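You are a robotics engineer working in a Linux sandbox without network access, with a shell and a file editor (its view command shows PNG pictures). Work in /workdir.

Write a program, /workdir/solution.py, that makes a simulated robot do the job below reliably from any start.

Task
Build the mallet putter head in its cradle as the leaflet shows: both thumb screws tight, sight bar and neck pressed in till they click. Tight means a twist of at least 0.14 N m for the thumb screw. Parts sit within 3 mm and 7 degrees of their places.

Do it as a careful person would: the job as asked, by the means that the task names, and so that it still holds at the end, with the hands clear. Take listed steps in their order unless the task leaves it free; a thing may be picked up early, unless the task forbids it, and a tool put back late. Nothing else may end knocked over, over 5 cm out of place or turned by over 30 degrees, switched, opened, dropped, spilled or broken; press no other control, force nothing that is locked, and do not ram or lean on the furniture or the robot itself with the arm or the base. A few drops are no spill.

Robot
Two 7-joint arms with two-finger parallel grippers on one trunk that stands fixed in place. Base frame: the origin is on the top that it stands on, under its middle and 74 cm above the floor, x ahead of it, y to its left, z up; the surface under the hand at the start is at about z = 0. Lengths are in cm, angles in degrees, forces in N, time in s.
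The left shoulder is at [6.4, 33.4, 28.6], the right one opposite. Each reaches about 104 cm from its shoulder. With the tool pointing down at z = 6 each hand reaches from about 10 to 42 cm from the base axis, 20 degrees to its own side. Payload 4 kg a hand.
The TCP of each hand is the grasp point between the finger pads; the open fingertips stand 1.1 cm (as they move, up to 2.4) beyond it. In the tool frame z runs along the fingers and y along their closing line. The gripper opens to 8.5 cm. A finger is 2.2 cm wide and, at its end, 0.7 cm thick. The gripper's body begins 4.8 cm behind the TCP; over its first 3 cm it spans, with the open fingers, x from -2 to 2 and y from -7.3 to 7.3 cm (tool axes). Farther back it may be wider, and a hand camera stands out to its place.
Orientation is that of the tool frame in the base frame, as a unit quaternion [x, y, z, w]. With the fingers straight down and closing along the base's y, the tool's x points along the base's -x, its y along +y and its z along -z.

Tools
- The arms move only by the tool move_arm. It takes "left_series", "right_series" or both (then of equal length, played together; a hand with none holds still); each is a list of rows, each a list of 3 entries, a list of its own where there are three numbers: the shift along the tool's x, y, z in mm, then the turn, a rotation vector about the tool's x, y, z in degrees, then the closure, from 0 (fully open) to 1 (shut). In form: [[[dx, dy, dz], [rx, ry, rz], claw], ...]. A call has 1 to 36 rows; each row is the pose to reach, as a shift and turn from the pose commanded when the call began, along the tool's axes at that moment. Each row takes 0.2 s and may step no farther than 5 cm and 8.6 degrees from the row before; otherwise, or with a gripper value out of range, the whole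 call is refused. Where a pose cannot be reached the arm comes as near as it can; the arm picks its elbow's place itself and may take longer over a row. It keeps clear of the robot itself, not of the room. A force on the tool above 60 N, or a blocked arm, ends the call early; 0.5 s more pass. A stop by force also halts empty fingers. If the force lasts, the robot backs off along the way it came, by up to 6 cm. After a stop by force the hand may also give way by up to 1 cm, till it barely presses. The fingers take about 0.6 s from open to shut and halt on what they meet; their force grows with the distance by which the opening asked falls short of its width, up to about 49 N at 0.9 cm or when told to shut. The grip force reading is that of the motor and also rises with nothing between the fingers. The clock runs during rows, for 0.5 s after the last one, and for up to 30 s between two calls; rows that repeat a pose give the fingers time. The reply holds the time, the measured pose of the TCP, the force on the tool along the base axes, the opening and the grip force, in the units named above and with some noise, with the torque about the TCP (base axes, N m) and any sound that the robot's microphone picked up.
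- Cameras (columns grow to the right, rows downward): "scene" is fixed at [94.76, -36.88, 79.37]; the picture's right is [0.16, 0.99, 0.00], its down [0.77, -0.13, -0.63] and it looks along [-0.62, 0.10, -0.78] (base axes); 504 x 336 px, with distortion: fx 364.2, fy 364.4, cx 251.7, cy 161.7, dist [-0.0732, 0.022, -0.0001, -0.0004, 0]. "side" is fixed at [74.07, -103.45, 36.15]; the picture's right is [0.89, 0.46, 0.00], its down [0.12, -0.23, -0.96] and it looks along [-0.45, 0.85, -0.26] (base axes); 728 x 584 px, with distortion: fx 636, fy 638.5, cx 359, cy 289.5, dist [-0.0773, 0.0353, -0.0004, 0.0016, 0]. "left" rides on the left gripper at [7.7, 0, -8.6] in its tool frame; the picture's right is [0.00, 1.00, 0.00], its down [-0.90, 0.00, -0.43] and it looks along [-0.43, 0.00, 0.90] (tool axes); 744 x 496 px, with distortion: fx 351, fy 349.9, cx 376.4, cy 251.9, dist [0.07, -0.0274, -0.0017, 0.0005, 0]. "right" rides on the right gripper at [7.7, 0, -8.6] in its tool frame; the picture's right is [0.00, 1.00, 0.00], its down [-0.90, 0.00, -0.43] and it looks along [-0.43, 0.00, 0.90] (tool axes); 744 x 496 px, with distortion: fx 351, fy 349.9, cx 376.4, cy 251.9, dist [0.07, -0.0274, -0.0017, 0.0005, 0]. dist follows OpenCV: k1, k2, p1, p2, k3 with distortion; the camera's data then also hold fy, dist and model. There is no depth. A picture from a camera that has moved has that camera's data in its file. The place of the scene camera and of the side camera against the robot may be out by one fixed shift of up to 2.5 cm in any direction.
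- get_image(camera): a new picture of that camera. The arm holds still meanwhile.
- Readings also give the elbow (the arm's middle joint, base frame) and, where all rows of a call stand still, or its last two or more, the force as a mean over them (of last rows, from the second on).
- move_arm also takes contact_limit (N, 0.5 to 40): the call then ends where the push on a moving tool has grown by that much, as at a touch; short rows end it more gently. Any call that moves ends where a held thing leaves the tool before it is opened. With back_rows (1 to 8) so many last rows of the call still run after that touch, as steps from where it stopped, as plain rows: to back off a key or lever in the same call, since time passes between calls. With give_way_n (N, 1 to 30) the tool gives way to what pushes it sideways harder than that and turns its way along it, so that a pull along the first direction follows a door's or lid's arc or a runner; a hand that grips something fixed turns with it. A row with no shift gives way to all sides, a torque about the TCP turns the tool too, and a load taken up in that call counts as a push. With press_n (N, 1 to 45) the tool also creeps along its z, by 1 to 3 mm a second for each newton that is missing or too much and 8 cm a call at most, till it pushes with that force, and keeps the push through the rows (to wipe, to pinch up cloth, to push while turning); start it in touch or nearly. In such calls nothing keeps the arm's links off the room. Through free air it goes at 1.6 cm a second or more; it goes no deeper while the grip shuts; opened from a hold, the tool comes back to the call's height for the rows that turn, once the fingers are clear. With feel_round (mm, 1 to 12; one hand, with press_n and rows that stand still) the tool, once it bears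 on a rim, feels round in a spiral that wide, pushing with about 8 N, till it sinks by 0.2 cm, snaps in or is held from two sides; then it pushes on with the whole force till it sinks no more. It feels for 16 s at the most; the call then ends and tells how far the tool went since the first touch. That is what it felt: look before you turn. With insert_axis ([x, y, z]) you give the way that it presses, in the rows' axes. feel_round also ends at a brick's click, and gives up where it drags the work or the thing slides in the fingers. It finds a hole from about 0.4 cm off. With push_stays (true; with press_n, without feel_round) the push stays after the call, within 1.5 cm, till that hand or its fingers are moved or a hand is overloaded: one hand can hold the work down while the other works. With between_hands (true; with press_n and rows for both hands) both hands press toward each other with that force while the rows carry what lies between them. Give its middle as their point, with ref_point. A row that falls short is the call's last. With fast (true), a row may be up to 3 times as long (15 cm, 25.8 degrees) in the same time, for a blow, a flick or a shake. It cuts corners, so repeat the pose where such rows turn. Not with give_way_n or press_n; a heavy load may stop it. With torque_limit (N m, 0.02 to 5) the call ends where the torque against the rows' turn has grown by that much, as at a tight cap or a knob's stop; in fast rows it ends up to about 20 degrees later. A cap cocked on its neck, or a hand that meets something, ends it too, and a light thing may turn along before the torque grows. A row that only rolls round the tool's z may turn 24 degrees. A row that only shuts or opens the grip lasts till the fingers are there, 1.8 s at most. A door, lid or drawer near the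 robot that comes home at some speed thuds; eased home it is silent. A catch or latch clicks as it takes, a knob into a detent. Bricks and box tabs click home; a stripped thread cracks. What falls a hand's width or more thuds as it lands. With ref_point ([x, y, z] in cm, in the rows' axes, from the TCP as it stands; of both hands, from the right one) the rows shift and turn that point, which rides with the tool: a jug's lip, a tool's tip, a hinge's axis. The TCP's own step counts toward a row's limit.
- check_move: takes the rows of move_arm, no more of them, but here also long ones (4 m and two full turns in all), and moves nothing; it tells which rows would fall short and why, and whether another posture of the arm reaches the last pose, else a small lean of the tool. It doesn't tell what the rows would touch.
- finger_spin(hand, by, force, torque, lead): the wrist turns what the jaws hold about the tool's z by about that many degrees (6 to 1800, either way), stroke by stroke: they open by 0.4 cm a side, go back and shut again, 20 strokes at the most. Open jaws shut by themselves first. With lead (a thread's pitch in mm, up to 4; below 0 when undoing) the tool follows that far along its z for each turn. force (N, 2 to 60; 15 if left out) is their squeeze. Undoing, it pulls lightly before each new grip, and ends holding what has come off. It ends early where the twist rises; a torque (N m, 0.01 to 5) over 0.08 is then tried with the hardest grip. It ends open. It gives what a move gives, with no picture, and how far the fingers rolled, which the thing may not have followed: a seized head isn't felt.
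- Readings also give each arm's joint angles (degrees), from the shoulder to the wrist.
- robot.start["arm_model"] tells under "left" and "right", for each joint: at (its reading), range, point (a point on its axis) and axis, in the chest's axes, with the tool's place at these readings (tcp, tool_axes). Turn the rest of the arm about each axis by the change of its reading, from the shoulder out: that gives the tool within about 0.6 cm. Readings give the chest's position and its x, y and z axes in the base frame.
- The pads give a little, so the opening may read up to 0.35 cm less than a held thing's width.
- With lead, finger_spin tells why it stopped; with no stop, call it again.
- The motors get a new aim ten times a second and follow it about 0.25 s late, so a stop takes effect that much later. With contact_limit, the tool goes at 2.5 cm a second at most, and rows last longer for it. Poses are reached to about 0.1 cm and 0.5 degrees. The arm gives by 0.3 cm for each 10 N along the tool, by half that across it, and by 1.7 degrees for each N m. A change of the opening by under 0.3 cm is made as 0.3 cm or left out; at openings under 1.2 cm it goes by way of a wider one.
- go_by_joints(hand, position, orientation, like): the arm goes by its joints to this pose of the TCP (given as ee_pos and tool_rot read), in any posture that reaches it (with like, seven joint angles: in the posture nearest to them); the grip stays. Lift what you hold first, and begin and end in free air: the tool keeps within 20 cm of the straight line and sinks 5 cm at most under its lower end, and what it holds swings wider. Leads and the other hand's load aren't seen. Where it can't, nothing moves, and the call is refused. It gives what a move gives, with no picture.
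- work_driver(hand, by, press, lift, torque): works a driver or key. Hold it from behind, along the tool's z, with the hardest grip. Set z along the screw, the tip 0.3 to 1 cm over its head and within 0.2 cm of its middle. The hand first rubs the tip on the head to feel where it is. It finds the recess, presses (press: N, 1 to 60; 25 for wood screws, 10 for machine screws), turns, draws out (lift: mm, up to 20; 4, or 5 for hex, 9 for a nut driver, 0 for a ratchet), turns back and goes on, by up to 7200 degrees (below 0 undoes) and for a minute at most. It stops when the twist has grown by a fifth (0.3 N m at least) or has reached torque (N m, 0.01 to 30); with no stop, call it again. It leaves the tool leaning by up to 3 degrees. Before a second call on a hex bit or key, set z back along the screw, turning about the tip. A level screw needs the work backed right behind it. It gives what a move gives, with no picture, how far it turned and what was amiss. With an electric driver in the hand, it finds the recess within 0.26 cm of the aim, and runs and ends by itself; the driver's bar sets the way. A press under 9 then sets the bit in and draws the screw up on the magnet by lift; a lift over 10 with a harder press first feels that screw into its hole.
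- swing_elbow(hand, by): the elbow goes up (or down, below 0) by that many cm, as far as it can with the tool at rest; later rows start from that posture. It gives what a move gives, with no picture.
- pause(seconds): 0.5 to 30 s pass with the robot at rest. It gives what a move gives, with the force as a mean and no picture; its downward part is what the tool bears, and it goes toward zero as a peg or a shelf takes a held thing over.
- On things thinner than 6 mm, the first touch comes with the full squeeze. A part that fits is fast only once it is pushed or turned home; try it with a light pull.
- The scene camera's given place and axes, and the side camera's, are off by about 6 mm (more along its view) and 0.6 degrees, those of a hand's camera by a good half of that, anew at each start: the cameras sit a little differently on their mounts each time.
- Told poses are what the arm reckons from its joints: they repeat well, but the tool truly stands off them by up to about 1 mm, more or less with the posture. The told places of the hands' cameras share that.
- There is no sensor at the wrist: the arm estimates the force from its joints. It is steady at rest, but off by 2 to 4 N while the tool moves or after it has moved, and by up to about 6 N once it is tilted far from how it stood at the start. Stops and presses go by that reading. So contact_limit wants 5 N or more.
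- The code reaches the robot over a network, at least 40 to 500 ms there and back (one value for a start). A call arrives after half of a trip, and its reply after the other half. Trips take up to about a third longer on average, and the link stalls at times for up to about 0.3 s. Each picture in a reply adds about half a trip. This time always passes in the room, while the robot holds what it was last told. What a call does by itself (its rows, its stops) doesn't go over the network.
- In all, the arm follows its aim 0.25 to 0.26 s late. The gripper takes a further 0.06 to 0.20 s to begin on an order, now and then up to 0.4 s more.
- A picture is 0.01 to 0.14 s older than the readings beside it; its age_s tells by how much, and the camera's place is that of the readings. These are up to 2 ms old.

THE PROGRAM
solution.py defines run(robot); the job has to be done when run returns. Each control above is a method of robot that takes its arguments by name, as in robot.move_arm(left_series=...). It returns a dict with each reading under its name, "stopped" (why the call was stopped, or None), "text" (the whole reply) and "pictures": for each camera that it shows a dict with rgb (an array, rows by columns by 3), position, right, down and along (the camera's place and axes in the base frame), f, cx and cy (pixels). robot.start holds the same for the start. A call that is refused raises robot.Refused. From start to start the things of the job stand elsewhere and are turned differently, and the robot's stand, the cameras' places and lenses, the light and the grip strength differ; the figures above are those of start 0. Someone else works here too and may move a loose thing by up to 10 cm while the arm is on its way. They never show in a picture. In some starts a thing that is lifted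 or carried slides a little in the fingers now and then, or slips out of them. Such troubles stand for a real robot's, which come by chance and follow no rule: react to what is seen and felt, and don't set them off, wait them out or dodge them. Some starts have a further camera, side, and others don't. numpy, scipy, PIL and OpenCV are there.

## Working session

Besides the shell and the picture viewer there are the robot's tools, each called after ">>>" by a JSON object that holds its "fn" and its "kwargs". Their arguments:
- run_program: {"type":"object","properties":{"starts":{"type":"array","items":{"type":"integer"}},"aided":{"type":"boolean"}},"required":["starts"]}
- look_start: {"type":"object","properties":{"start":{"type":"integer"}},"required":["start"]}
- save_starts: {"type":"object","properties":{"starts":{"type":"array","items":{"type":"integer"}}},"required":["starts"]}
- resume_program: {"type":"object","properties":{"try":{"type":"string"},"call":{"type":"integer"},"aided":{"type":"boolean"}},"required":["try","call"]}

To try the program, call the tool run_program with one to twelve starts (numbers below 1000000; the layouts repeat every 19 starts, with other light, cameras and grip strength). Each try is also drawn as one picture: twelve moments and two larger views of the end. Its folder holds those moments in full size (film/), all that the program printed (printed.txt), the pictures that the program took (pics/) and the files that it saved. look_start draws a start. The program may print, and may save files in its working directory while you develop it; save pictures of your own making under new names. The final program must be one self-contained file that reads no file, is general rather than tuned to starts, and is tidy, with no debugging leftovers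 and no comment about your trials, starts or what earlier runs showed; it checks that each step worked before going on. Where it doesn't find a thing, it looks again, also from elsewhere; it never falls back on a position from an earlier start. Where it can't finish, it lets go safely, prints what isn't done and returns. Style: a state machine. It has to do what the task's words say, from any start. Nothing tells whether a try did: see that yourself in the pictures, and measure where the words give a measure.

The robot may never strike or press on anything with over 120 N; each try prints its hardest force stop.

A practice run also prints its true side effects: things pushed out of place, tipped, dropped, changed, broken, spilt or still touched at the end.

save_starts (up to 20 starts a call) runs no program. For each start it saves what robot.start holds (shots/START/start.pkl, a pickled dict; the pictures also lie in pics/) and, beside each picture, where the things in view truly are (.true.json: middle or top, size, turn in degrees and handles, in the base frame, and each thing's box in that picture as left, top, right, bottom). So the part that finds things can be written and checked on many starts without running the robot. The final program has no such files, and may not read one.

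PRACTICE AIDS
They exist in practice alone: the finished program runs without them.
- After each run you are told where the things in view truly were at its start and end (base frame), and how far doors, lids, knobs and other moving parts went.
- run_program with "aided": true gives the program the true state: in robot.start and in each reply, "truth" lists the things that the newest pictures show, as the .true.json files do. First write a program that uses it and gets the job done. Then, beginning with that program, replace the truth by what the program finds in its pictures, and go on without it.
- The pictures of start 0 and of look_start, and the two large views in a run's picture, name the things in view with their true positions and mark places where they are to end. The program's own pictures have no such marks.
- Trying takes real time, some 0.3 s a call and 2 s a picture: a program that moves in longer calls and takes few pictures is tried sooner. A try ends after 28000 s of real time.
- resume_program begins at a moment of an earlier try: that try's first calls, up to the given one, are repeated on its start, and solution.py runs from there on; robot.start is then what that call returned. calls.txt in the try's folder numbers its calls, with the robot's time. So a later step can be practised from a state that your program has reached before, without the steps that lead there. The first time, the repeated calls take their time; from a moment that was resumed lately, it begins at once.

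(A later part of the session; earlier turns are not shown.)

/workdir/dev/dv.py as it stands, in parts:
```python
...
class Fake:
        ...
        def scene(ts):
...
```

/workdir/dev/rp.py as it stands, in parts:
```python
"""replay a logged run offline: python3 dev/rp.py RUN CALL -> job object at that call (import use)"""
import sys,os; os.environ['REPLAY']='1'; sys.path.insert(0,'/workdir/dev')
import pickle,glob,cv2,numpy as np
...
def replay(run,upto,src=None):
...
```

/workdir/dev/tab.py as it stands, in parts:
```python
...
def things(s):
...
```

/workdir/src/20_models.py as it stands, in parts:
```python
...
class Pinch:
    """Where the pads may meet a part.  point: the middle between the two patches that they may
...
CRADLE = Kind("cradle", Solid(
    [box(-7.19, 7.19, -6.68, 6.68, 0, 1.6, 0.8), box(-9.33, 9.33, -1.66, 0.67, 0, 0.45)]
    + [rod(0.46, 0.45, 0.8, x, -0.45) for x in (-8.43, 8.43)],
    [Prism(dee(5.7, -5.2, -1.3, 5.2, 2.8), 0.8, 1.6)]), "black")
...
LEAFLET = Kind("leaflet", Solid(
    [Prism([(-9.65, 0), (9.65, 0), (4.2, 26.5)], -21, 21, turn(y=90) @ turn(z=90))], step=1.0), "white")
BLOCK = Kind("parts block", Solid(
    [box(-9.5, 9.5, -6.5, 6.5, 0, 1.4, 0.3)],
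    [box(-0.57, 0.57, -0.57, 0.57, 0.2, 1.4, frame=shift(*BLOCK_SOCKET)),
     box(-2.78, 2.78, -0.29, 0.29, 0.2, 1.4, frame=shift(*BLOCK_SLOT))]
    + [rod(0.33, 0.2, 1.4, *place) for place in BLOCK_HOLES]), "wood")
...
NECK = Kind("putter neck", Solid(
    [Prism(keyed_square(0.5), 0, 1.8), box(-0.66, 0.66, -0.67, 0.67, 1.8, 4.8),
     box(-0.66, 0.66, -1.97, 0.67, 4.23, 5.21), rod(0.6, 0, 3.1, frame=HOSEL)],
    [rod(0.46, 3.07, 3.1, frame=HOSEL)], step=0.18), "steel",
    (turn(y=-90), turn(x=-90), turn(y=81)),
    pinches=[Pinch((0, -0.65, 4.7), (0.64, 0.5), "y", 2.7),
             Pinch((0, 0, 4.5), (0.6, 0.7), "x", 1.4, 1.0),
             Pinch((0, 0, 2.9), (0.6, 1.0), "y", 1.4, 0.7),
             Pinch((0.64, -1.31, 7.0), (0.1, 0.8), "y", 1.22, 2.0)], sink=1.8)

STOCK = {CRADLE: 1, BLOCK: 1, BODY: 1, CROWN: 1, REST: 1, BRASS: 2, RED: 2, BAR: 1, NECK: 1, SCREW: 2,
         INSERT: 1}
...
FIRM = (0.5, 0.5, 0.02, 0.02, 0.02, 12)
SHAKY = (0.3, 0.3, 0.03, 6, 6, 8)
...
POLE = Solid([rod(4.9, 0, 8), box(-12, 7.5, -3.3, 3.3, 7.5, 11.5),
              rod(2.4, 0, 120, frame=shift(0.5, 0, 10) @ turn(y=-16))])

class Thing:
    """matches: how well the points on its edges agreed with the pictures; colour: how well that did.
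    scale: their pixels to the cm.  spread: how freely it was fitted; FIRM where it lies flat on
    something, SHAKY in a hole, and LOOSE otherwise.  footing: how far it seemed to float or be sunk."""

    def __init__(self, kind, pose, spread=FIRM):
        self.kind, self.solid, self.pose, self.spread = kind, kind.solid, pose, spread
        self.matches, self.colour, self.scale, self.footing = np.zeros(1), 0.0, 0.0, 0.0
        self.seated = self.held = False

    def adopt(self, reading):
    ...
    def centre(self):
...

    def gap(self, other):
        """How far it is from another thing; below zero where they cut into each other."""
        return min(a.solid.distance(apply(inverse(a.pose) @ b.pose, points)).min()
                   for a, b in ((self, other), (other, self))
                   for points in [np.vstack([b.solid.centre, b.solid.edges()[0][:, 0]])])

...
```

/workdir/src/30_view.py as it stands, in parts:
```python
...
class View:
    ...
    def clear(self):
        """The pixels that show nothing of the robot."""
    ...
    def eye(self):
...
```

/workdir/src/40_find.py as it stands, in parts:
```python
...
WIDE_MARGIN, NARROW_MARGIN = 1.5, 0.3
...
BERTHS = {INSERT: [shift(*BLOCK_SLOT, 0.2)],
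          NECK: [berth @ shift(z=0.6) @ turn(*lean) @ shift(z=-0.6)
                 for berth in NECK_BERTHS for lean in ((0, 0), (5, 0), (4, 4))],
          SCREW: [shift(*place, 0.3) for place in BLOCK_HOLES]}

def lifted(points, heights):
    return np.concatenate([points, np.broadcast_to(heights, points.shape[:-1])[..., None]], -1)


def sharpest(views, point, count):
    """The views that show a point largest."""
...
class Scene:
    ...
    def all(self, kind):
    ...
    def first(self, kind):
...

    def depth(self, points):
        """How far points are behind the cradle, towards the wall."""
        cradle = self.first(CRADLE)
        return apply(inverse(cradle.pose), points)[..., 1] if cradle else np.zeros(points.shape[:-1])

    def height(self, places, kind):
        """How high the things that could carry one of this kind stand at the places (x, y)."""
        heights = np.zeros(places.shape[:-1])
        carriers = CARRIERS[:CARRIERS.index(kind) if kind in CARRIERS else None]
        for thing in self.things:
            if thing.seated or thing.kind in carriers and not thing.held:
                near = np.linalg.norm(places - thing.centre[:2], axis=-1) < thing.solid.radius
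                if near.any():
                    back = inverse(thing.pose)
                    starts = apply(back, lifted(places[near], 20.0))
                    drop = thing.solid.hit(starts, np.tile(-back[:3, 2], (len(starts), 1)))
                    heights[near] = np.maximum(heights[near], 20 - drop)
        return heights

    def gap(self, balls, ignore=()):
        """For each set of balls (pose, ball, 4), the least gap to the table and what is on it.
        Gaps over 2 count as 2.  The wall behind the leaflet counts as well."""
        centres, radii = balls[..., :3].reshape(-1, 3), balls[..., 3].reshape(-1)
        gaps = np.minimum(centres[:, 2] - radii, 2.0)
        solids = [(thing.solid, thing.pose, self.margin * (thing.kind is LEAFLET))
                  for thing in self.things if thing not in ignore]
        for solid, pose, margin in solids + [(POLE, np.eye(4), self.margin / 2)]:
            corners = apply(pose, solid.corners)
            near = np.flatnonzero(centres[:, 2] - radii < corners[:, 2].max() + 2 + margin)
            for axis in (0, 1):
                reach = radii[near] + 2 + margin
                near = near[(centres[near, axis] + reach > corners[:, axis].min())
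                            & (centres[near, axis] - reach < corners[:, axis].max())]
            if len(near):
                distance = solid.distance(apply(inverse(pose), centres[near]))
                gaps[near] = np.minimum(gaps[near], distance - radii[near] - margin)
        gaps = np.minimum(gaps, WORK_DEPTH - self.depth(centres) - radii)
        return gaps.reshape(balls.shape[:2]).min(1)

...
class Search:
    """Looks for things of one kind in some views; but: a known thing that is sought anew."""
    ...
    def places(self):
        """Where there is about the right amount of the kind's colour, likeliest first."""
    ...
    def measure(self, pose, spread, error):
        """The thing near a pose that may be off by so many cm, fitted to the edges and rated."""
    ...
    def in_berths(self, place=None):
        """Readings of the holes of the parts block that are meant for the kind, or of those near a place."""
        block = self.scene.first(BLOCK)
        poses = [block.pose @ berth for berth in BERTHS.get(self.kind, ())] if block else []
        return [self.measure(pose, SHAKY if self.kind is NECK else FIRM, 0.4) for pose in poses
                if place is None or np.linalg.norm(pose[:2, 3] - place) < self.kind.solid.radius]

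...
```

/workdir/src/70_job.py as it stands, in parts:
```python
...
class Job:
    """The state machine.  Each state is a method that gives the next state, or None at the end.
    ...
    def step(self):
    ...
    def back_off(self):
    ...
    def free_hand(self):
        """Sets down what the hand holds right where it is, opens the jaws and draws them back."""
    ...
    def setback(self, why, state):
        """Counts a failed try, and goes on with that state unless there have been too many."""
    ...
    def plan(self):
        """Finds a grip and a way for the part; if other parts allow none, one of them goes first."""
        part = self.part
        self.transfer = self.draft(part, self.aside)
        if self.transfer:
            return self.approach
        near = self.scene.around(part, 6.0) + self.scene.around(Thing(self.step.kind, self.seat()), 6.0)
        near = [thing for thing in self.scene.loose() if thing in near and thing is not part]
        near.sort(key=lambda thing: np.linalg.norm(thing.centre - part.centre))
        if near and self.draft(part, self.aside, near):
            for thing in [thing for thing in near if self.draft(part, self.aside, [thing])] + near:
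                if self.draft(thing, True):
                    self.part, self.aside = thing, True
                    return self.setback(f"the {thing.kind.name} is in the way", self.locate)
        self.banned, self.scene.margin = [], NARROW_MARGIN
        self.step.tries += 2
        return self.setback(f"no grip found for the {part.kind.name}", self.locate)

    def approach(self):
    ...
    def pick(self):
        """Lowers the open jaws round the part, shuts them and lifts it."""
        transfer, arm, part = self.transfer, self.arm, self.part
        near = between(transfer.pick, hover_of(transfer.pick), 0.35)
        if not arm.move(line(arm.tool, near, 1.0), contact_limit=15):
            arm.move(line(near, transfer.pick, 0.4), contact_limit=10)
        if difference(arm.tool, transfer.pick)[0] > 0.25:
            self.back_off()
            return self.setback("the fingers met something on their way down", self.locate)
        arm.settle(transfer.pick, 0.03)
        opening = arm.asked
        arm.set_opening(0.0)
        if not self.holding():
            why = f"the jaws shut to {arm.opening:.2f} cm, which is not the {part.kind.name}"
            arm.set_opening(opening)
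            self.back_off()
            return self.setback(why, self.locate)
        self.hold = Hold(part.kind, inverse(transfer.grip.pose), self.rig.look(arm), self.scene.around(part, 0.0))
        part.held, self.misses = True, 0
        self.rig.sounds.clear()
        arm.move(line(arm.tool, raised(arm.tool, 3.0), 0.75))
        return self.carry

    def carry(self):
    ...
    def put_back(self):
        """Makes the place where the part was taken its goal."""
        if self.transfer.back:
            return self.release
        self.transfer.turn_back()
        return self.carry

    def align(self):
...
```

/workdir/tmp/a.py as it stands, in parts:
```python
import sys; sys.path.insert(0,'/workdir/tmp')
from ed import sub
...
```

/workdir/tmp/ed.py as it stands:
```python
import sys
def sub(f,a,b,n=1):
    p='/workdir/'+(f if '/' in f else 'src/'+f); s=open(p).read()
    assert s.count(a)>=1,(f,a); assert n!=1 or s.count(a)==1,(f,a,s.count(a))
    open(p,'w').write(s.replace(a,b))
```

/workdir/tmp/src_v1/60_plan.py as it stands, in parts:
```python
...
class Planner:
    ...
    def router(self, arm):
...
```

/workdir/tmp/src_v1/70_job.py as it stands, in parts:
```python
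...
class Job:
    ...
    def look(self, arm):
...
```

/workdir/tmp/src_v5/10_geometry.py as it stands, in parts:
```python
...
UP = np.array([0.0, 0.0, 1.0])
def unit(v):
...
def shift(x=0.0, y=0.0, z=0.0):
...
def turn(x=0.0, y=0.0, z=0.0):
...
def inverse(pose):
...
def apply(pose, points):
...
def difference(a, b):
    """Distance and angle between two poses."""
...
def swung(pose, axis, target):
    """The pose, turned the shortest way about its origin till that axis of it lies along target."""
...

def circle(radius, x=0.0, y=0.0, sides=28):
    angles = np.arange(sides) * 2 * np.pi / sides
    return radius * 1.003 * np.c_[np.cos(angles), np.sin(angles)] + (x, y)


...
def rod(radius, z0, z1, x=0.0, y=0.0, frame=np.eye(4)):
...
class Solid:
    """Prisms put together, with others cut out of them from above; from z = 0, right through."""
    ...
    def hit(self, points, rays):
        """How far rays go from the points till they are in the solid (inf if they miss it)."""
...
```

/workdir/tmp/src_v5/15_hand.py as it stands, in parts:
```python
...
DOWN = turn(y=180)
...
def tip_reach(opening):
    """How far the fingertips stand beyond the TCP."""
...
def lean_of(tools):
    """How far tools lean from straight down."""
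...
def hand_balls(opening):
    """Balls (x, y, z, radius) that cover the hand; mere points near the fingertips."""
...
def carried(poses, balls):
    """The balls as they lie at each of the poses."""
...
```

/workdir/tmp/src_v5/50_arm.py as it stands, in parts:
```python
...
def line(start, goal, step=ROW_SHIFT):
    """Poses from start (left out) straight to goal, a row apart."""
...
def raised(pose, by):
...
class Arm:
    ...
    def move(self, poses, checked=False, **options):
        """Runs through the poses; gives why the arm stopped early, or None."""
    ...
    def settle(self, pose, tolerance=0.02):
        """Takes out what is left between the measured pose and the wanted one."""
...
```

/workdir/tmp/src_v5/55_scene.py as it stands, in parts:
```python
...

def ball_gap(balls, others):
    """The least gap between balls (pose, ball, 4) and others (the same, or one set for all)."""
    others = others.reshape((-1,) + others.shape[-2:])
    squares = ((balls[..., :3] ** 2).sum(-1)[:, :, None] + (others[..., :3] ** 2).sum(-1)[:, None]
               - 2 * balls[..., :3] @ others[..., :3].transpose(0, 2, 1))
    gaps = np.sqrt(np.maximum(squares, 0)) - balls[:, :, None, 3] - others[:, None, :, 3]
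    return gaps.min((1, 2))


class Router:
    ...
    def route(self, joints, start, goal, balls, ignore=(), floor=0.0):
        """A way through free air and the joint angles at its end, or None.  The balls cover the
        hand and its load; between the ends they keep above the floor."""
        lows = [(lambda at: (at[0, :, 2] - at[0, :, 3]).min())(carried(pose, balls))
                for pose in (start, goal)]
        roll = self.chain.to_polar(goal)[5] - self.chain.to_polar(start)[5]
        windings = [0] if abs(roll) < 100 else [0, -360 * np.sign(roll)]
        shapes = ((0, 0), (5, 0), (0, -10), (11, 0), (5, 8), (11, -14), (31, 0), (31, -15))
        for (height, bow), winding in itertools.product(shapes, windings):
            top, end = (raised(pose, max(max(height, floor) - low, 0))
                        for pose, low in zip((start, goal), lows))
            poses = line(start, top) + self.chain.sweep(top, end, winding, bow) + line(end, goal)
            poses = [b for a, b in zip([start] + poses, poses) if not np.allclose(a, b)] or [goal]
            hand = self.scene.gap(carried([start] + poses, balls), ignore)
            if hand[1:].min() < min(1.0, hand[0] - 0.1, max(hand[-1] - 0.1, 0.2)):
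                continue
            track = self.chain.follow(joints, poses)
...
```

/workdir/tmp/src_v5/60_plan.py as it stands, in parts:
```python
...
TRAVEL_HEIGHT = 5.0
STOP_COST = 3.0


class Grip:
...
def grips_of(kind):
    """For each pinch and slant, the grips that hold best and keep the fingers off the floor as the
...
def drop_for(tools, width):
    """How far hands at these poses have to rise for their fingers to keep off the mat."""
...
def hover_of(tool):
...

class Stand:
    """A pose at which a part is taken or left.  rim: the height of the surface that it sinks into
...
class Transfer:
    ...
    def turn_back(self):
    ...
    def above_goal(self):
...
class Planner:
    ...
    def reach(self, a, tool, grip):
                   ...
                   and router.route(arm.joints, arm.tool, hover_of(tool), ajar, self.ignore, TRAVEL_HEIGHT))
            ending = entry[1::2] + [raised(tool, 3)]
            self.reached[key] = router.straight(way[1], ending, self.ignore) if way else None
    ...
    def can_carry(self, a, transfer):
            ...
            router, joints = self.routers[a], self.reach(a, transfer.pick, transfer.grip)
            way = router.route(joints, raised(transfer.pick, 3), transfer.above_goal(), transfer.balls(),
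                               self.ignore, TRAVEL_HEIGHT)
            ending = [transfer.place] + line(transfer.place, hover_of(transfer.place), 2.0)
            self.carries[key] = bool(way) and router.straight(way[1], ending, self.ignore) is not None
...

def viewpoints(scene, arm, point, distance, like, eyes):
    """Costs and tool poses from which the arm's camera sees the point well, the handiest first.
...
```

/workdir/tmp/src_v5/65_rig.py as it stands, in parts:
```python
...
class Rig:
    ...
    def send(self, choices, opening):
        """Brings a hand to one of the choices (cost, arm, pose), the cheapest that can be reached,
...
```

```bash
cd /workdir; rm -rf tmp/src_v6; cp -r src tmp/src_v6; cat > tmp/e1.py <<'E'
import sys; sys.path.insert(0,'/workdir/tmp')
from ed import sub
# models
sub('src/20_models.py','''             Pinch((0, 0, 2.9), (0.6, 1.0), "y", 1.4, 0.7),
''','''             Pinch((0, -1.7, 4.6), (0.25, 0.35), "x", 1.4, 1.5),
             Pinch((0, 0, 2.9), (0.6, 1.0), "y", 1.4, 0.7),
''')
sub('src/20_models.py','''

class Thing:''','''BASE_CLEARANCE = 5.9
ARM_BASE = Solid([rod(4.8, 0, 2.9), rod(BASE_CLEARANCE, 2.9, 14)])


class Thing:''')
sub('src/20_models.py','''    def gap(self, other):
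''','''    def height(self, places):
        """How high it stands at the places (x, y); -inf beside it."""
        back = inverse(self.pose)
        starts = apply(back, lifted(places, 20.0))
        return 20 - self.solid.hit(starts, np.tile(-back[:3, 2], (len(starts), 1)))

    def gap(self, other):
''')
sub('src/40_find.py','''def lifted(points, heights):
    return np.concatenate([points, np.broadcast_to(heights, points.shape[:-1])[..., None]], -1)


''','')
sub('src/10_geometry.py','''def circle(''','''def lifted(points, heights):
    return np.concatenate([points, np.broadcast_to(heights, points.shape[:-1])[..., None]], -1)


def circle(''')
sub('src/40_find.py','''                    back = inverse(thing.pose)
                    starts = apply(back, lifted(places[near], 20.0))
                    drop = thing.solid.hit(starts, np.tile(-back[:3, 2], (len(starts), 1)))
                    heights[near] = np.maximum(heights[near], 20 - drop)
''','''                    heights[near] = np.maximum(heights[near], thing.height(places[near]))
''')
sub('src/40_find.py','''        for solid, pose, margin in solids + [(POLE, np.eye(4), self.margin / 2)]:
''','''        solids += [(POLE, np.eye(4), self.margin / 2)] + [(ARM_BASE, shift(*base), 0) for base in self.bases]
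        for solid, pose, margin in solids:
''')
sub('src/40_find.py','''    def depth(self, points):''','''    def berths(self, kind):
        """The poses of a thing of this kind in the holes of the parts block."""
        return [block.pose @ berth for block in self.all(BLOCK) for berth in BERTHS.get(kind, ())]

    def in_block(self, thing):
        return any(difference(berth, thing.pose)[0] < 0.7 for berth in self.berths(thing.kind))

    def depth(self, points):''')
sub('src/40_find.py','''        block = self.scene.first(BLOCK)
        poses = [block.pose @ berth for berth in BERTHS.get(self.kind, ())] if block else []
        return [self.measure(pose, SHAKY if self.kind is NECK else FIRM, 0.4) for pose in poses
''','''        return [self.measure(pose, SHAKY if self.kind is NECK else FIRM, 0.4) for pose in self.scene.berths(self.kind)
''')
# routes
sub('src/55_scene.py','''        shapes = ((0, 0), (5, 0), (0, -10), (11, 0), (5, 8), (11, -14), (31, 0), (31, -15))
        for (height, bow), winding in itertools.product(shapes, windings):
            top, end = (raised(pose, max(max(height, floor) - low, 0))
                        for pose, low in zip((start, goal), lows))
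''','''        for (*heights, bow), winding in itertools.product(ROUTE_SHAPES, windings):
            top, end = (pose if height is None else raised(pose, max(max(height, floor) - low, 0))
                        for pose, low, height in zip((start, goal), lows, heights))
''')
sub('src/55_scene.py','''min(1.0, hand[0] - 0.1,''','''min(1.0, self.scene.margin, hand[0] - 0.1,''')
sub('src/55_scene.py','''def ball_gap(''','''# The heights to which a way rises at its start (None: only as it goes) and its end, and its bow.
ROUTE_SHAPES = ((0, 0, 0), (0, 0, -10), (11, 11, 0), (0, 0, 8), (None, 0, 8), (11, 11, -14), (31, 31, 0),
                (31, 31, -15))


def ball_gap(''')
# planner
sub('src/60_plan.py','''class Stand:''','''def lift_of(scene, tool, width):
    """Where a hand goes first with what it has taken: up, and away from an arm's base close by."""
    balls = hand_balls(width)
    fingers = apply(tool, balls[balls[:, 3] == 0, :3])
    base = min(scene.bases, key=lambda base: np.linalg.norm(base - tool[:3, 3]))
    missing = BASE_CLEARANCE + 0.3 - np.linalg.norm((fingers - base)[:, :2], axis=1).min()
    return shift(*max(missing, 0) * unit((tool[:3, 3] - base)[:2]), 3) @ tool


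class Stand:''')
sub('src/60_plan.py','''entry[1::2] + [raised(tool, 3)]''','''entry[1::2] + [lift_of(self.scene, tool, grip.width)]''')
sub('src/60_plan.py','''            way = router.route(joints, raised(transfer.pick, 3), transfer.above_goal(), transfer.balls(),
                               self.ignore, TRAVEL_HEIGHT)
''','''            way = router.route(joints, lift_of(self.scene, transfer.pick, transfer.grip.width),
                               transfer.above_goal(), transfer.balls(), self.ignore, TRAVEL_HEIGHT)
''')
sub('src/60_plan.py','''def viewpoints(''','''def way_out(scene, thing):
    """The shift along the table that gives a hemmed-in thing the most room."""
    points = apply(thing.pose, thing.kind.balls[:, :3])
    bumpers = lifted(lifted(points[:, :2], points[:, 2].min() + 3.1), 3.0)

    def room(pull):
        balls = carried([shift(*share * pull) for share in (0.25, 0.5, 1)], bumpers).reshape(-1, 1, 4)
        return (np.minimum(scene.gap(balls, [thing]), 0).mean()
                - 0.003 * np.linalg.norm(thing.centre + pull - scene.first(CRADLE).centre))

    return shift(*max((turn(z=way)[:3, 0] * DRAG_LENGTH for way in range(0, 360, 20)), key=room))


def touches(scene, thing, pull):
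    """Tool poses at which the tips of the shut jaws rest on the thing's top, with room for the pull."""
    offsets = thing.solid.radius * np.array(list(itertools.product(np.linspace(-1, 1, 25), repeat=2)))
    heights = thing.height(thing.centre[:2] + offsets)
    best = np.argmax(heights - 0.1 * np.linalg.norm(offsets, axis=1))
    top, shut, tools = np.r_[thing.centre[:2] + offsets[best], heights[best]], hand_balls(0.0), []
    for yaw, lean in itertools.product(range(0, 360, 20), range(-40, 41, 20)):
        tool = shift(*top) @ turn(z=yaw) @ turn(y=lean) @ DOWN @ shift(-0.9 * np.sign(lean), 0, -tip_reach(0))
        if scene.gap(carried([tool, pull @ tool, hover_of(pull @ tool)], shut), [thing]).min() > 0.1:
            tools.append(tool)
    return np.reshape(tools, (-1, 4, 4))


def viewpoints(''')
sub('src/60_plan.py','''STOP_COST = 3.0
''','''STOP_COST = 3.0
DRAG_LENGTH = 4.0
''')
# job
sub('src/70_job.py','''        self.banned, self.scene.margin = [], NARROW_MARGIN
        self.step.tries += 2
        return self.setback(f"no grip found for the {part.kind.name}", self.locate)
''','''        hemmed_in = self.scene.margin == NARROW_MARGIN and not self.scene.in_block(part)
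        self.banned, self.scene.margin = [], NARROW_MARGIN
        self.step.tries += 1
        return self.setback(f"no grip found for the {part.kind.name}", self.drag if hemmed_in else self.locate)

    def drag(self):
        """Rests the tips of the shut jaws on a part that they cannot get round, and draws it clear."""
        pull = way_out(self.scene, self.part)
        hovers = shift(z=2.5) @ touches(self.scene, self.part, pull)
        choice = self.rig.send([(strain + lean_of(hover) / 20, arm, hover) for arm in self.rig.arms
                                for hover, strain in zip(hovers, arm.chain.strain(hovers)) if np.isfinite(strain)], 0.0)
        if choice:
            arm = self.arm = choice[1]
            arm.settle(choice[2], 0.1)
            if arm.move(line(arm.tool, raised(arm.tool, -3.1), 0.25), contact_limit=7):
                start = arm.tool
                arm.move(line(start, pull @ start, 0.5), contact_limit=20)
                self.part.pose = shift(*(arm.tool - start)[:2, 3]) @ self.part.pose
            self.back_off()
            self.rig.eyes = []
        return self.locate
''')
sub('src/70_job.py','''        arm.move(line(arm.tool, raised(arm.tool, 3.0), 0.75))
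        return self.carry
''','''        if self.scene.in_block(part):
            return self.draw_out
        arm.move(line(arm.tool, lift_of(self.scene, arm.tool, transfer.grip.width), 0.75))
        return self.carry

    def draw_out(self):
        """Sets a part upright in its hole, so that it does not jam, draws it out, and looks whether
        the parts block has stayed behind."""
        arm, block = self.arm, self.scene.first(BLOCK)
        pivot = arm.tool @ self.hold.pose @ shift(z=0.6)
        upright = swung(pivot, 2, UP) @ inverse(pivot) @ arm.tool
        arm.settle(upright, 0.05)
        arm.move(line(upright, raised(upright, 3.0), 0.4))
        self.part.pose = arm.tool @ self.hold.pose
        search = Search(self.scene, BLOCK, [self.rig.look(arm)], block)
        stayed = search.measure(block.pose, FIRM, 0.4)
        if stayed.edges > search.measure(raised(block.pose, 2.5), SHAKY, 0.8).edges:
            return self.carry
        self.free_hand()
        return self.setback(f"the {self.part.kind.name} sticks in the parts block", self.locate)
''')
sub('src/70_job.py','''        self.transfer.turn_back()
        return self.carry
''','''        self.transfer.turn_back()
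        return self.lower if difference(self.arm.tool, self.transfer.place)[0] < 4 else self.carry
''')
E
python3 tmp/e1.py && ./build.sh dev && grep -n "def shift" -A4 src/10_geometry.py; grep -n "def unit" -A5 src/10_geometry.py; cat build.sh
```

```text
2605 solution.py
24:def shift(x=0.0, y=0.0, z=0.0):
25-    return pose_of(np.eye(3), (x, y, z))
26-
27-
28-def turn(x=0.0, y=0.0, z=0.0):
9:def unit(v):
10-    v = np.asarray(v, float)
11-    return v / np.maximum(np.linalg.norm(v, axis=-1, keepdims=True), 1e-9)
12-
13-
14-def cross(a, b):
#!/bin/bash
# ./build.sh            final program; ./build.sh dev [extra files]  with logging hook
cd /workdir
if [ "$1" = dev ]; then shift; cat src/*.py "$@" dev/hook.py > solution.py; else cat src/*.py > solution.py; fi
python3 -m py_compile solution.py && wc -l solution.py; rm -rf __pycache__
```

```bash
cd /workdir; sed -i 's/shift(-0.9 \* np.sign(lean), 0/shift(0.9 * np.sign(lean), 0/' src/60_plan.py; ls dev tmp/*.py; grep -l "resume\|steps.pop" dev/*.py; grep -n "^ *48[0-3]\b\|^ *71[0-9]\b" runs/014_start68/calls.txt runs/014_start65/calls.txt | cut -c1-160 | head; wc -l runs/014_start68/calls.txt; head -3 runs/014_start68/calls.txt | cut -c1-200
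```

```text
tmp/a.py
tmp/a1.py
tmp/a2.py
tmp/a3.py
tmp/a4.py
tmp/e1.py
tmp/ed.py
tmp/t.py

dev:
c1.py
c2.py
c3.py
col.py
d1.py
d1.sh
d2.py
d3.py
dv.py
e1.py
e2.py
e3.py
e4.py
e5.py
e5.sh
f0.py
f1.py
f2.py
f3.py
g1.py
h.sh
h1.py
h2.py
h3.py
hook.py
kin0.py
m2.py
m3.py
m4.py
m5.py
m6.py
m7.py
m8.py
m_all.py
m_body.py
mont.py
n0.py
n1.py
n2.py
ov.py
p1.py
p2.py
p3.py
p4.py
pk2png.py
q1.py
q2.py
r1.py
r2.py
rect.py
rp.py
slide.py
snap.py
sv.py
t1.py
t2.py
tab.py
v1.py
x2.py
x3.py
x4.py
x5.py
x6.py
xlib.py
dev/p2.py
runs/014_start68/calls.txt:480:480 747.2 s move_arm
runs/014_start68/calls.txt:481:481 747.3 s get_image
runs/014_start68/calls.txt:482:482 748.3 s check_move
runs/014_start68/calls.txt:483:483 752.1 s move_arm
runs/014_start65/calls.txt:480:480 762.0 s move_arm
runs/014_start65/calls.txt:481:481 764.2 s move_arm
runs/014_start65/calls.txt:482:482 765.7 s move_arm
runs/014_start65/calls.txt:483:483 767.4 s move_arm
runs/014_start65/calls.txt:710:710 1319.8 s move_arm
runs/014_start65/calls.txt:711:711 1320.2 s check_move
525 runs/014_start68/calls.txt
1 0.8 s move_arm
2 1.6 s move_arm
3 1.7 s check_move
```

```bash
cd /workdir; export OMP_NUM_THREADS=1 OPENBLAS_NUM_THREADS=1; cat > dev/mkresume.py <<'E'
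"""python3 dev/mkresume.py RUN CALL -> tmp/resume.py (extra file for build.sh dev): restores the job's state at that call"""
import sys,zlib,base64; sys.path.insert(0,'/workdir/dev')
from rp import *
G,job=replay(sys.argv[1],int(sys.argv[2])); sc=job.scene
st=dict(things=[(t.kind.name,t.pose,t.seated,[n for n in('FIRM','SHAKY','LOOSE') if G[n] is t.spread],float(t.edges),float(t.colour),float(t.scale)) for t in sc.things],
 arms=[(a.lens.mount,a.lens.error,a.parking,a.parked_balls,a.parked,a.asked) for a in job.rig.arms],table=sc.table,mat=np.sign(sc.mat).astype(np.int8),left=len(job.steps))
def plain(x):
    if isinstance(x,np.ndarray): return ('nd',x.dtype.str,x.shape,x.tobytes())
    if isinstance(x,(list,tuple)): return [plain(y) for y in x]
    if isinstance(x,dict): return {k:plain(v) for k,v in x.items()}
    return x.item() if isinstance(x,np.generic) else x
blob=base64.b64encode(zlib.compress(pickle.dumps(plain(st),2))).decode()
open('/workdir/tmp/resume.py','w').write('''
import pickle, zlib, base64
def _un(x):
    if isinstance(x,tuple): return np.frombuffer(x[3],x[1]).reshape(x[2]).copy()
    if isinstance(x,list): return [_un(y) for y in x]
    if isinstance(x,dict): return {k:_un(v) for k,v in x.items()}
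    return x
def survey(self):
    st=_un(pickle.loads(zlib.decompress(base64.b64decode("%s"))))
    for name,pose,seated,sp,e,c,s in st['things']:
        t=Thing(next(k for k in [*STOCK,LEAFLET] if k.name==name),pose,globals()[sp[0]] if sp else FIRM); t.seated=seated; t.matches=np.full(50,e); t.colour=c; t.scale=s; self.scene.things.append(t)
    for a,v in zip(self.rig.arms,st['arms']):
        a.lens.mount,a.lens.error,a.parking,a.parked_balls,a.parked,a.asked=v; a.open_views=[None]*6
    self.scene.table,self.scene.mat=st['table'],st['mat'].astype(np.float32); self.steps=self.steps[-st['left']:]
    return self.choose
Job.survey=survey
'''%blob)
E
python3 dev/mkresume.py 014_start68 481 | tail -2; cat > tmp/nopinch.py <<'E'
NECK.pinches=[p for p in NECK.pinches if p.cost!=1.5]
E
./build.sh dev tmp/resume.py tmp/nopinch.py
```

```text
2 setbacks: the putter neck slipped out of the fingers | the putter neck is not in its seat 
 neck pressed in: no grip found for the putter neck
2622 solution.py
```

>>> {"fn": "resume_program", "kwargs": {"try": "014_start68", "call": 481, "aided": true}}

```text
start 68: the program ran to its end; ended at 945 s after 114 calls; force stops 0; side effects: none; picture: runs/015_start68/film.png
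truly, at the start (base frame, cm): mallet body middle [27.9, -6.9, 1.3], turned 105.0 degrees; face insert middle [51.2, -31.9, 1.3], turned -37.0 degrees; brass weight middle [41.5, -27.4, 1.9], turned 118.0 degrees; brass weight middle [41.4, -45.2, 1.1], turned -26.0 degrees; red weight middle [44.8, -18.7, 1.1], turned -157.0 degrees; red weight middle [24.5, -24.8, 1.1], turned 109.0 degrees; crown plate middle [6.5, -15.5, 0.4], turned 146.0 degrees; thumb screw middle [25.8, -31.6, 1.0], turned 174.0 degrees; thumb screw middle [62.3, -19.7, 1.0], turned 102.0 degrees; sight bar middle [28.1, -39.0, 0.5], turned -138.0 degrees; putter neck middle [40.0, -51.7, 1.1], turned -173.0 degrees; leaflet middle [49.1, 3.8, 13.3], turned -46.0 degrees; parts block middle [52.8, -38.1, 0.7], turned -37.0 degrees
truly, at the end (base frame, cm): mallet body middle [35.7, -20.9, 2.1], turned -44.0 degrees; face insert middle [32.5, -24.3, 2.3], turned -44.0 degrees; brass weight middle [37.5, -25.1, 2.3], turned 122.0 degrees; brass weight middle [31.5, -19.4, 2.3], turned -31.0 degrees; red weight middle [40.0, -21.1, 2.3], turned -163.0 degrees; red weight middle [35.5, -16.8, 2.3], turned 114.0 degrees; crown plate middle [36.1, -20.7, 3.0], turned -44.0 degrees; thumb screw middle [33.7, -18.2, 3.3], turned 171.0 degrees; thumb screw middle [38.4, -22.9, 3.3], turned 100.0 degrees; sight bar middle [36.0, -20.6, 3.1], turned 136.0 degrees; putter neck middle [42.0, -33.5, 1.4], turned 130.0 degrees; leaflet middle [49.1, 3.8, 13.3], turned -46.0 degrees; ferrules carton middle [33.2, 40.3, 2.8], turned -48.0 degrees; crown rest middle [13.0, 5.2, 0.5], turned -45.0 degrees; parts block middle [52.7, -38.1, 0.7], turned -37.0 degrees; lead tape carton middle [21.9, 50.2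, 2.8], turned -41.0 degrees
10 setbacks: no grip found for the putter neck | no grip found for the putter neck | no grip found for the putter neck | no grip found for the putter neck | no grip found for the putter neck | no grip found for the putter neck 
 Not done: neck pressed in.
calls 114 real 173 s, of which robot 138 s
```

```bash
cd /workdir; head -40 runs/015_start68/trace.txt | cut -c1-260
```

```text
SURVEY t=747
CHOOSE t=747
LOCATE t=747
   #3 pic
   #8 pic
    putter neck [45.33 -31.23 0.68|y129.9 t90.0] 0.71/0.89 s18 
PLAN t=761
>> neck pressed in: no grip found for the putter neck
LOCATE t=761
   #11 pic
   #16 pic
    putter neck [45.30 -31.22 0.68|y129.9 t90.0] 0.67/0.85 s18 
PLAN t=770
>> neck pressed in: no grip found for the putter neck
DRAG t=770
   #23 move_arm {'contact_limit': 7} z5.08 F [-0.3, 0.7, -0.1] o 0.0 STOP stopped in row 13 (right hand): the force on the tool changed by as much as was asked; the commanded pose now lies on the row's line, as far along as the tool got
   #24 move_arm {'contact_limit': 20} z5.05 F [-1.0, -0.4, 0.0] o 0.0  
LOCATE t=787
   #28 pic
   #31 pic
    putter neck [45.28 -31.24 0.67|y130.1 t90.0] 0.78/0.87 s17 
PLAN t=796
>> neck pressed in: no grip found for the putter neck
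DRAG t=796
   #35 move_arm {'contact_limit': 7} z5.09 F [-1.1, 1.6, 1.4] o 0.0 STOP stopped in row 13 (right hand): the force on the tool changed by as much as was asked; the commanded pose now lies on the row's line, as far along as the tool got
   #36 move_arm {'contact_limit': 20} z5.07 F [0.7, 1.2, -0.3] o 0.0  
LOCATE t=808
   #40 pic
   #43 pic
    putter neck [45.25 -31.23 0.67|y130.3 t90.0] 0.77/0.87 s17 
PLAN t=817
>> neck pressed in: no grip found for the putter neck
DRAG t=817
   #46 swing_elbow {'hand': 'right', 'by': 30} z7.55 F [0.7, -0.6, 0.9] o 0.0  
   #47 move_arm {'contact_limit': 7} z5.08 F [0.3, -0.1, 0.3] o 0.0 STOP stopped in row 13 (right hand): the force on the tool changed by as much as was asked; the commanded pose now lies on the row's line, as far along as the tool got
   #48 move_arm {'contact_limit': 20} z5.07 F [0.5, 1.4, 0.2] o 0.0  
LOCATE t=830
   #52 pic
   #55 pic
    putter neck [45.28 -31.24 0.67|y130.1 t90.0] 0.77/0.88 s17 
```

```bash
cd /workdir; python3 - <<'E'
import sys; sys.path.insert(0,'/workdir/tmp')
from ed import sub
sub('src/70_job.py','''                start = arm.tool
                arm.move(line(start, pull @ start, 0.5), contact_limit=20)
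''','''                start = raised(arm.tool, -0.3)
                arm.move([start, start] + line(start, pull @ start, 0.5), contact_limit=25)
''')
E
cat >> tmp/nopinch.py <<'E'
MOST_TRIES=8
E
./build.sh dev tmp/resume.py tmp/nopinch.py
```

```text
2623 solution.py
```

>>> {"fn": "resume_program", "kwargs": {"try": "014_start68", "call": 481, "aided": true}}

```text
start 68: the program ran to its end; ended at 837 s after 52 calls; force stops 0; side effects: none; picture: runs/016_start68/film.png
truly, at the start (base frame, cm): mallet body middle [27.9, -6.9, 1.3], turned 105.0 degrees; face insert middle [51.2, -31.9, 1.3], turned -37.0 degrees; brass weight middle [41.5, -27.4, 1.9], turned 118.0 degrees; brass weight middle [41.4, -45.2, 1.1], turned -26.0 degrees; red weight middle [44.8, -18.7, 1.1], turned -157.0 degrees; red weight middle [24.5, -24.8, 1.1], turned 109.0 degrees; crown plate middle [6.5, -15.5, 0.4], turned 146.0 degrees; thumb screw middle [25.8, -31.6, 1.0], turned 174.0 degrees; thumb screw middle [62.3, -19.7, 1.0], turned 102.0 degrees; sight bar middle [28.1, -39.0, 0.5], turned -138.0 degrees; putter neck middle [40.0, -51.7, 1.1], turned -173.0 degrees; leaflet middle [49.1, 3.8, 13.3], turned -46.0 degrees; parts block middle [52.8, -38.1, 0.7], turned -37.0 degrees
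truly, at the end (base frame, cm): mallet body middle [35.7, -20.9, 2.1], turned -44.0 degrees; face insert middle [32.5, -24.3, 2.3], turned -44.0 degrees; brass weight middle [37.5, -25.1, 2.3], turned 122.0 degrees; brass weight middle [31.5, -19.4, 2.3], turned -31.0 degrees; red weight middle [40.0, -21.1, 2.3], turned -163.0 degrees; red weight middle [35.5, -16.8, 2.3], turned 114.0 degrees; crown plate middle [36.1, -20.7, 3.0], turned -44.0 degrees; thumb screw middle [33.7, -18.2, 3.3], turned 171.0 degrees; thumb screw middle [38.4, -22.9, 3.3], turned 100.0 degrees; sight bar middle [36.0, -20.6, 3.1], turned 136.0 degrees; putter neck middle [36.7, -35.6, 1.4], turned 129.0 degrees; leaflet middle [49.1, 3.8, 13.3], turned -46.0 degrees; ferrules carton middle [33.2, 40.3, 2.8], turned -48.0 degrees; crown rest middle [13.0, 5.2, 0.5], turned -45.0 degrees; parts block middle [52.7, -38.1, 0.7], turned -37.0 degrees; lead tape carton middle [21.9, 50.2, 2.8], turned -41.0 degrees
4 setbacks: no grip found for the putter neck | no grip found for the putter neck | no grip found for the putter neck | no grip found for the putter neck 
 Not done: neck pressed in.
calls 52 real 78 s, of which robot 59 s
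```

```bash
cd /workdir; sed -n 13,50p runs/016_start68/trace.txt | cut -c1-160
```

```text
PLAN t=771
>> neck pressed in: no grip found for the putter neck
DRAG t=771
   #23 move_arm {'contact_limit': 7} z5.08 F [0.0, -0.3, 0.8] o 0.0 STOP stopped in row 13 (right hand): the force on the tool changed by as much as was asked; 
   #24 move_arm {'contact_limit': 25} z5.08 F [1.3, -1.4, 8.1] o 0.0  
LOCATE t=788
   #28 pic
   #33 pic
    putter neck [41.91 -29.93 0.66|y129.1 t90.0] 0.65/0.94 s18 
PLAN t=799
>> neck pressed in: no grip found for the putter neck
DRAG t=799
   #38 move_arm {'contact_limit': 7} z5.08 F [0.2, -0.2, -0.9] o 0.0 STOP stopped in row 13 (right hand): the force on the tool changed by as much as was asked;
   #39 move_arm {'contact_limit': 25} z5.07 F [2.1, 0.8, 6.9] o 0.0  
LOCATE t=817
   #43 pic
   #48 pic
    putter neck [40.04 -33.39 0.67|y128.9 t90.0] 0.69/0.92 s18 
PLAN t=828
>> neck pressed in: no grip found for the putter neck
GIVE_UP t=828
>> Not done: neck pressed in.
```

```bash
cd /workdir; export OMP_NUM_THREADS=1 OPENBLAS_NUM_THREADS=1; cat > dev/r3.py <<'E'
import sys,time; sys.path.insert(0,'/workdir/dev')
from p2 import *
np.set_printoptions(legacy='1.25',linewidth=200)
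gs=grips_of(NECK); print(len(gs))
rows={}
for g in gs[::2]:
    ok=[]
    for r in NECK.rests+[shift(z=-1.8+.0)]:
        t=r@g.pose; ok.append(int(lean_of(t)<67 and abs(t[2,1])<.6 and drop_for(t,g.width)[0]<.001)+2*int(lean_of(t)<67 and abs(t[2,1])<.6 and 0.001<drop_for(t,g.width)[0]<.3))
    rows.setdefault((g.width,round(abs(g.pose[0,1])),tuple(ok)),[]).append(round(g.cost,1))
for k,v in rows.items(): print(k,len(v),min(v))
E
python3 dev/r3.py; grep -n "solution\|exec" dev/dv.py | head -5
```

```text
180
(2.7, 0, (0, 0, 1, 0)) 4 0.1
(2.7, 0, (0, 0, 2, 0)) 2 0.2
(2.7, 0, (0, 0, 1, 1)) 4 0.5
(2.7, 0, (0, 0, 0, 1)) 8 0.1
(2.7, 0, (1, 0, 0, 1)) 2 1.6
(2.7, 0, (2, 0, 0, 1)) 2 0.9
(2.7, 0, (2, 0, 0, 0)) 2 1.3
(2.7, 0, (1, 0, 0, 0)) 4 0.9
(1.4, 1, (0, 1, 0, 0)) 12 1.6
(1.4, 1, (0, 0, 0, 1)) 8 1.2
(1.4, 1, (0, 1, 0, 1)) 2 1.6
(1.4, 0, (0, 0, 1, 0)) 6 1.6
(1.4, 0, (1, 0, 0, 0)) 8 1.9
(1.22, 0, (0, 0, 1, 0)) 4 2.1
(1.22, 0, (0, 0, 1, 1)) 4 2.6
(1.22, 0, (0, 0, 0, 1)) 8 2.1
(1.22, 0, (2, 0, 0, 1)) 2 2.1
(1.22, 0, (1, 0, 0, 1)) 2 2.2
(1.22, 0, (1, 0, 0, 0)) 6 2.1
1:"""dev helpers: exec the src files into this namespace"""
3:for _f in sorted(glob.glob('/workdir/src/*.py')): exec(compile(open(_f).read(),_f,'exec'))
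```

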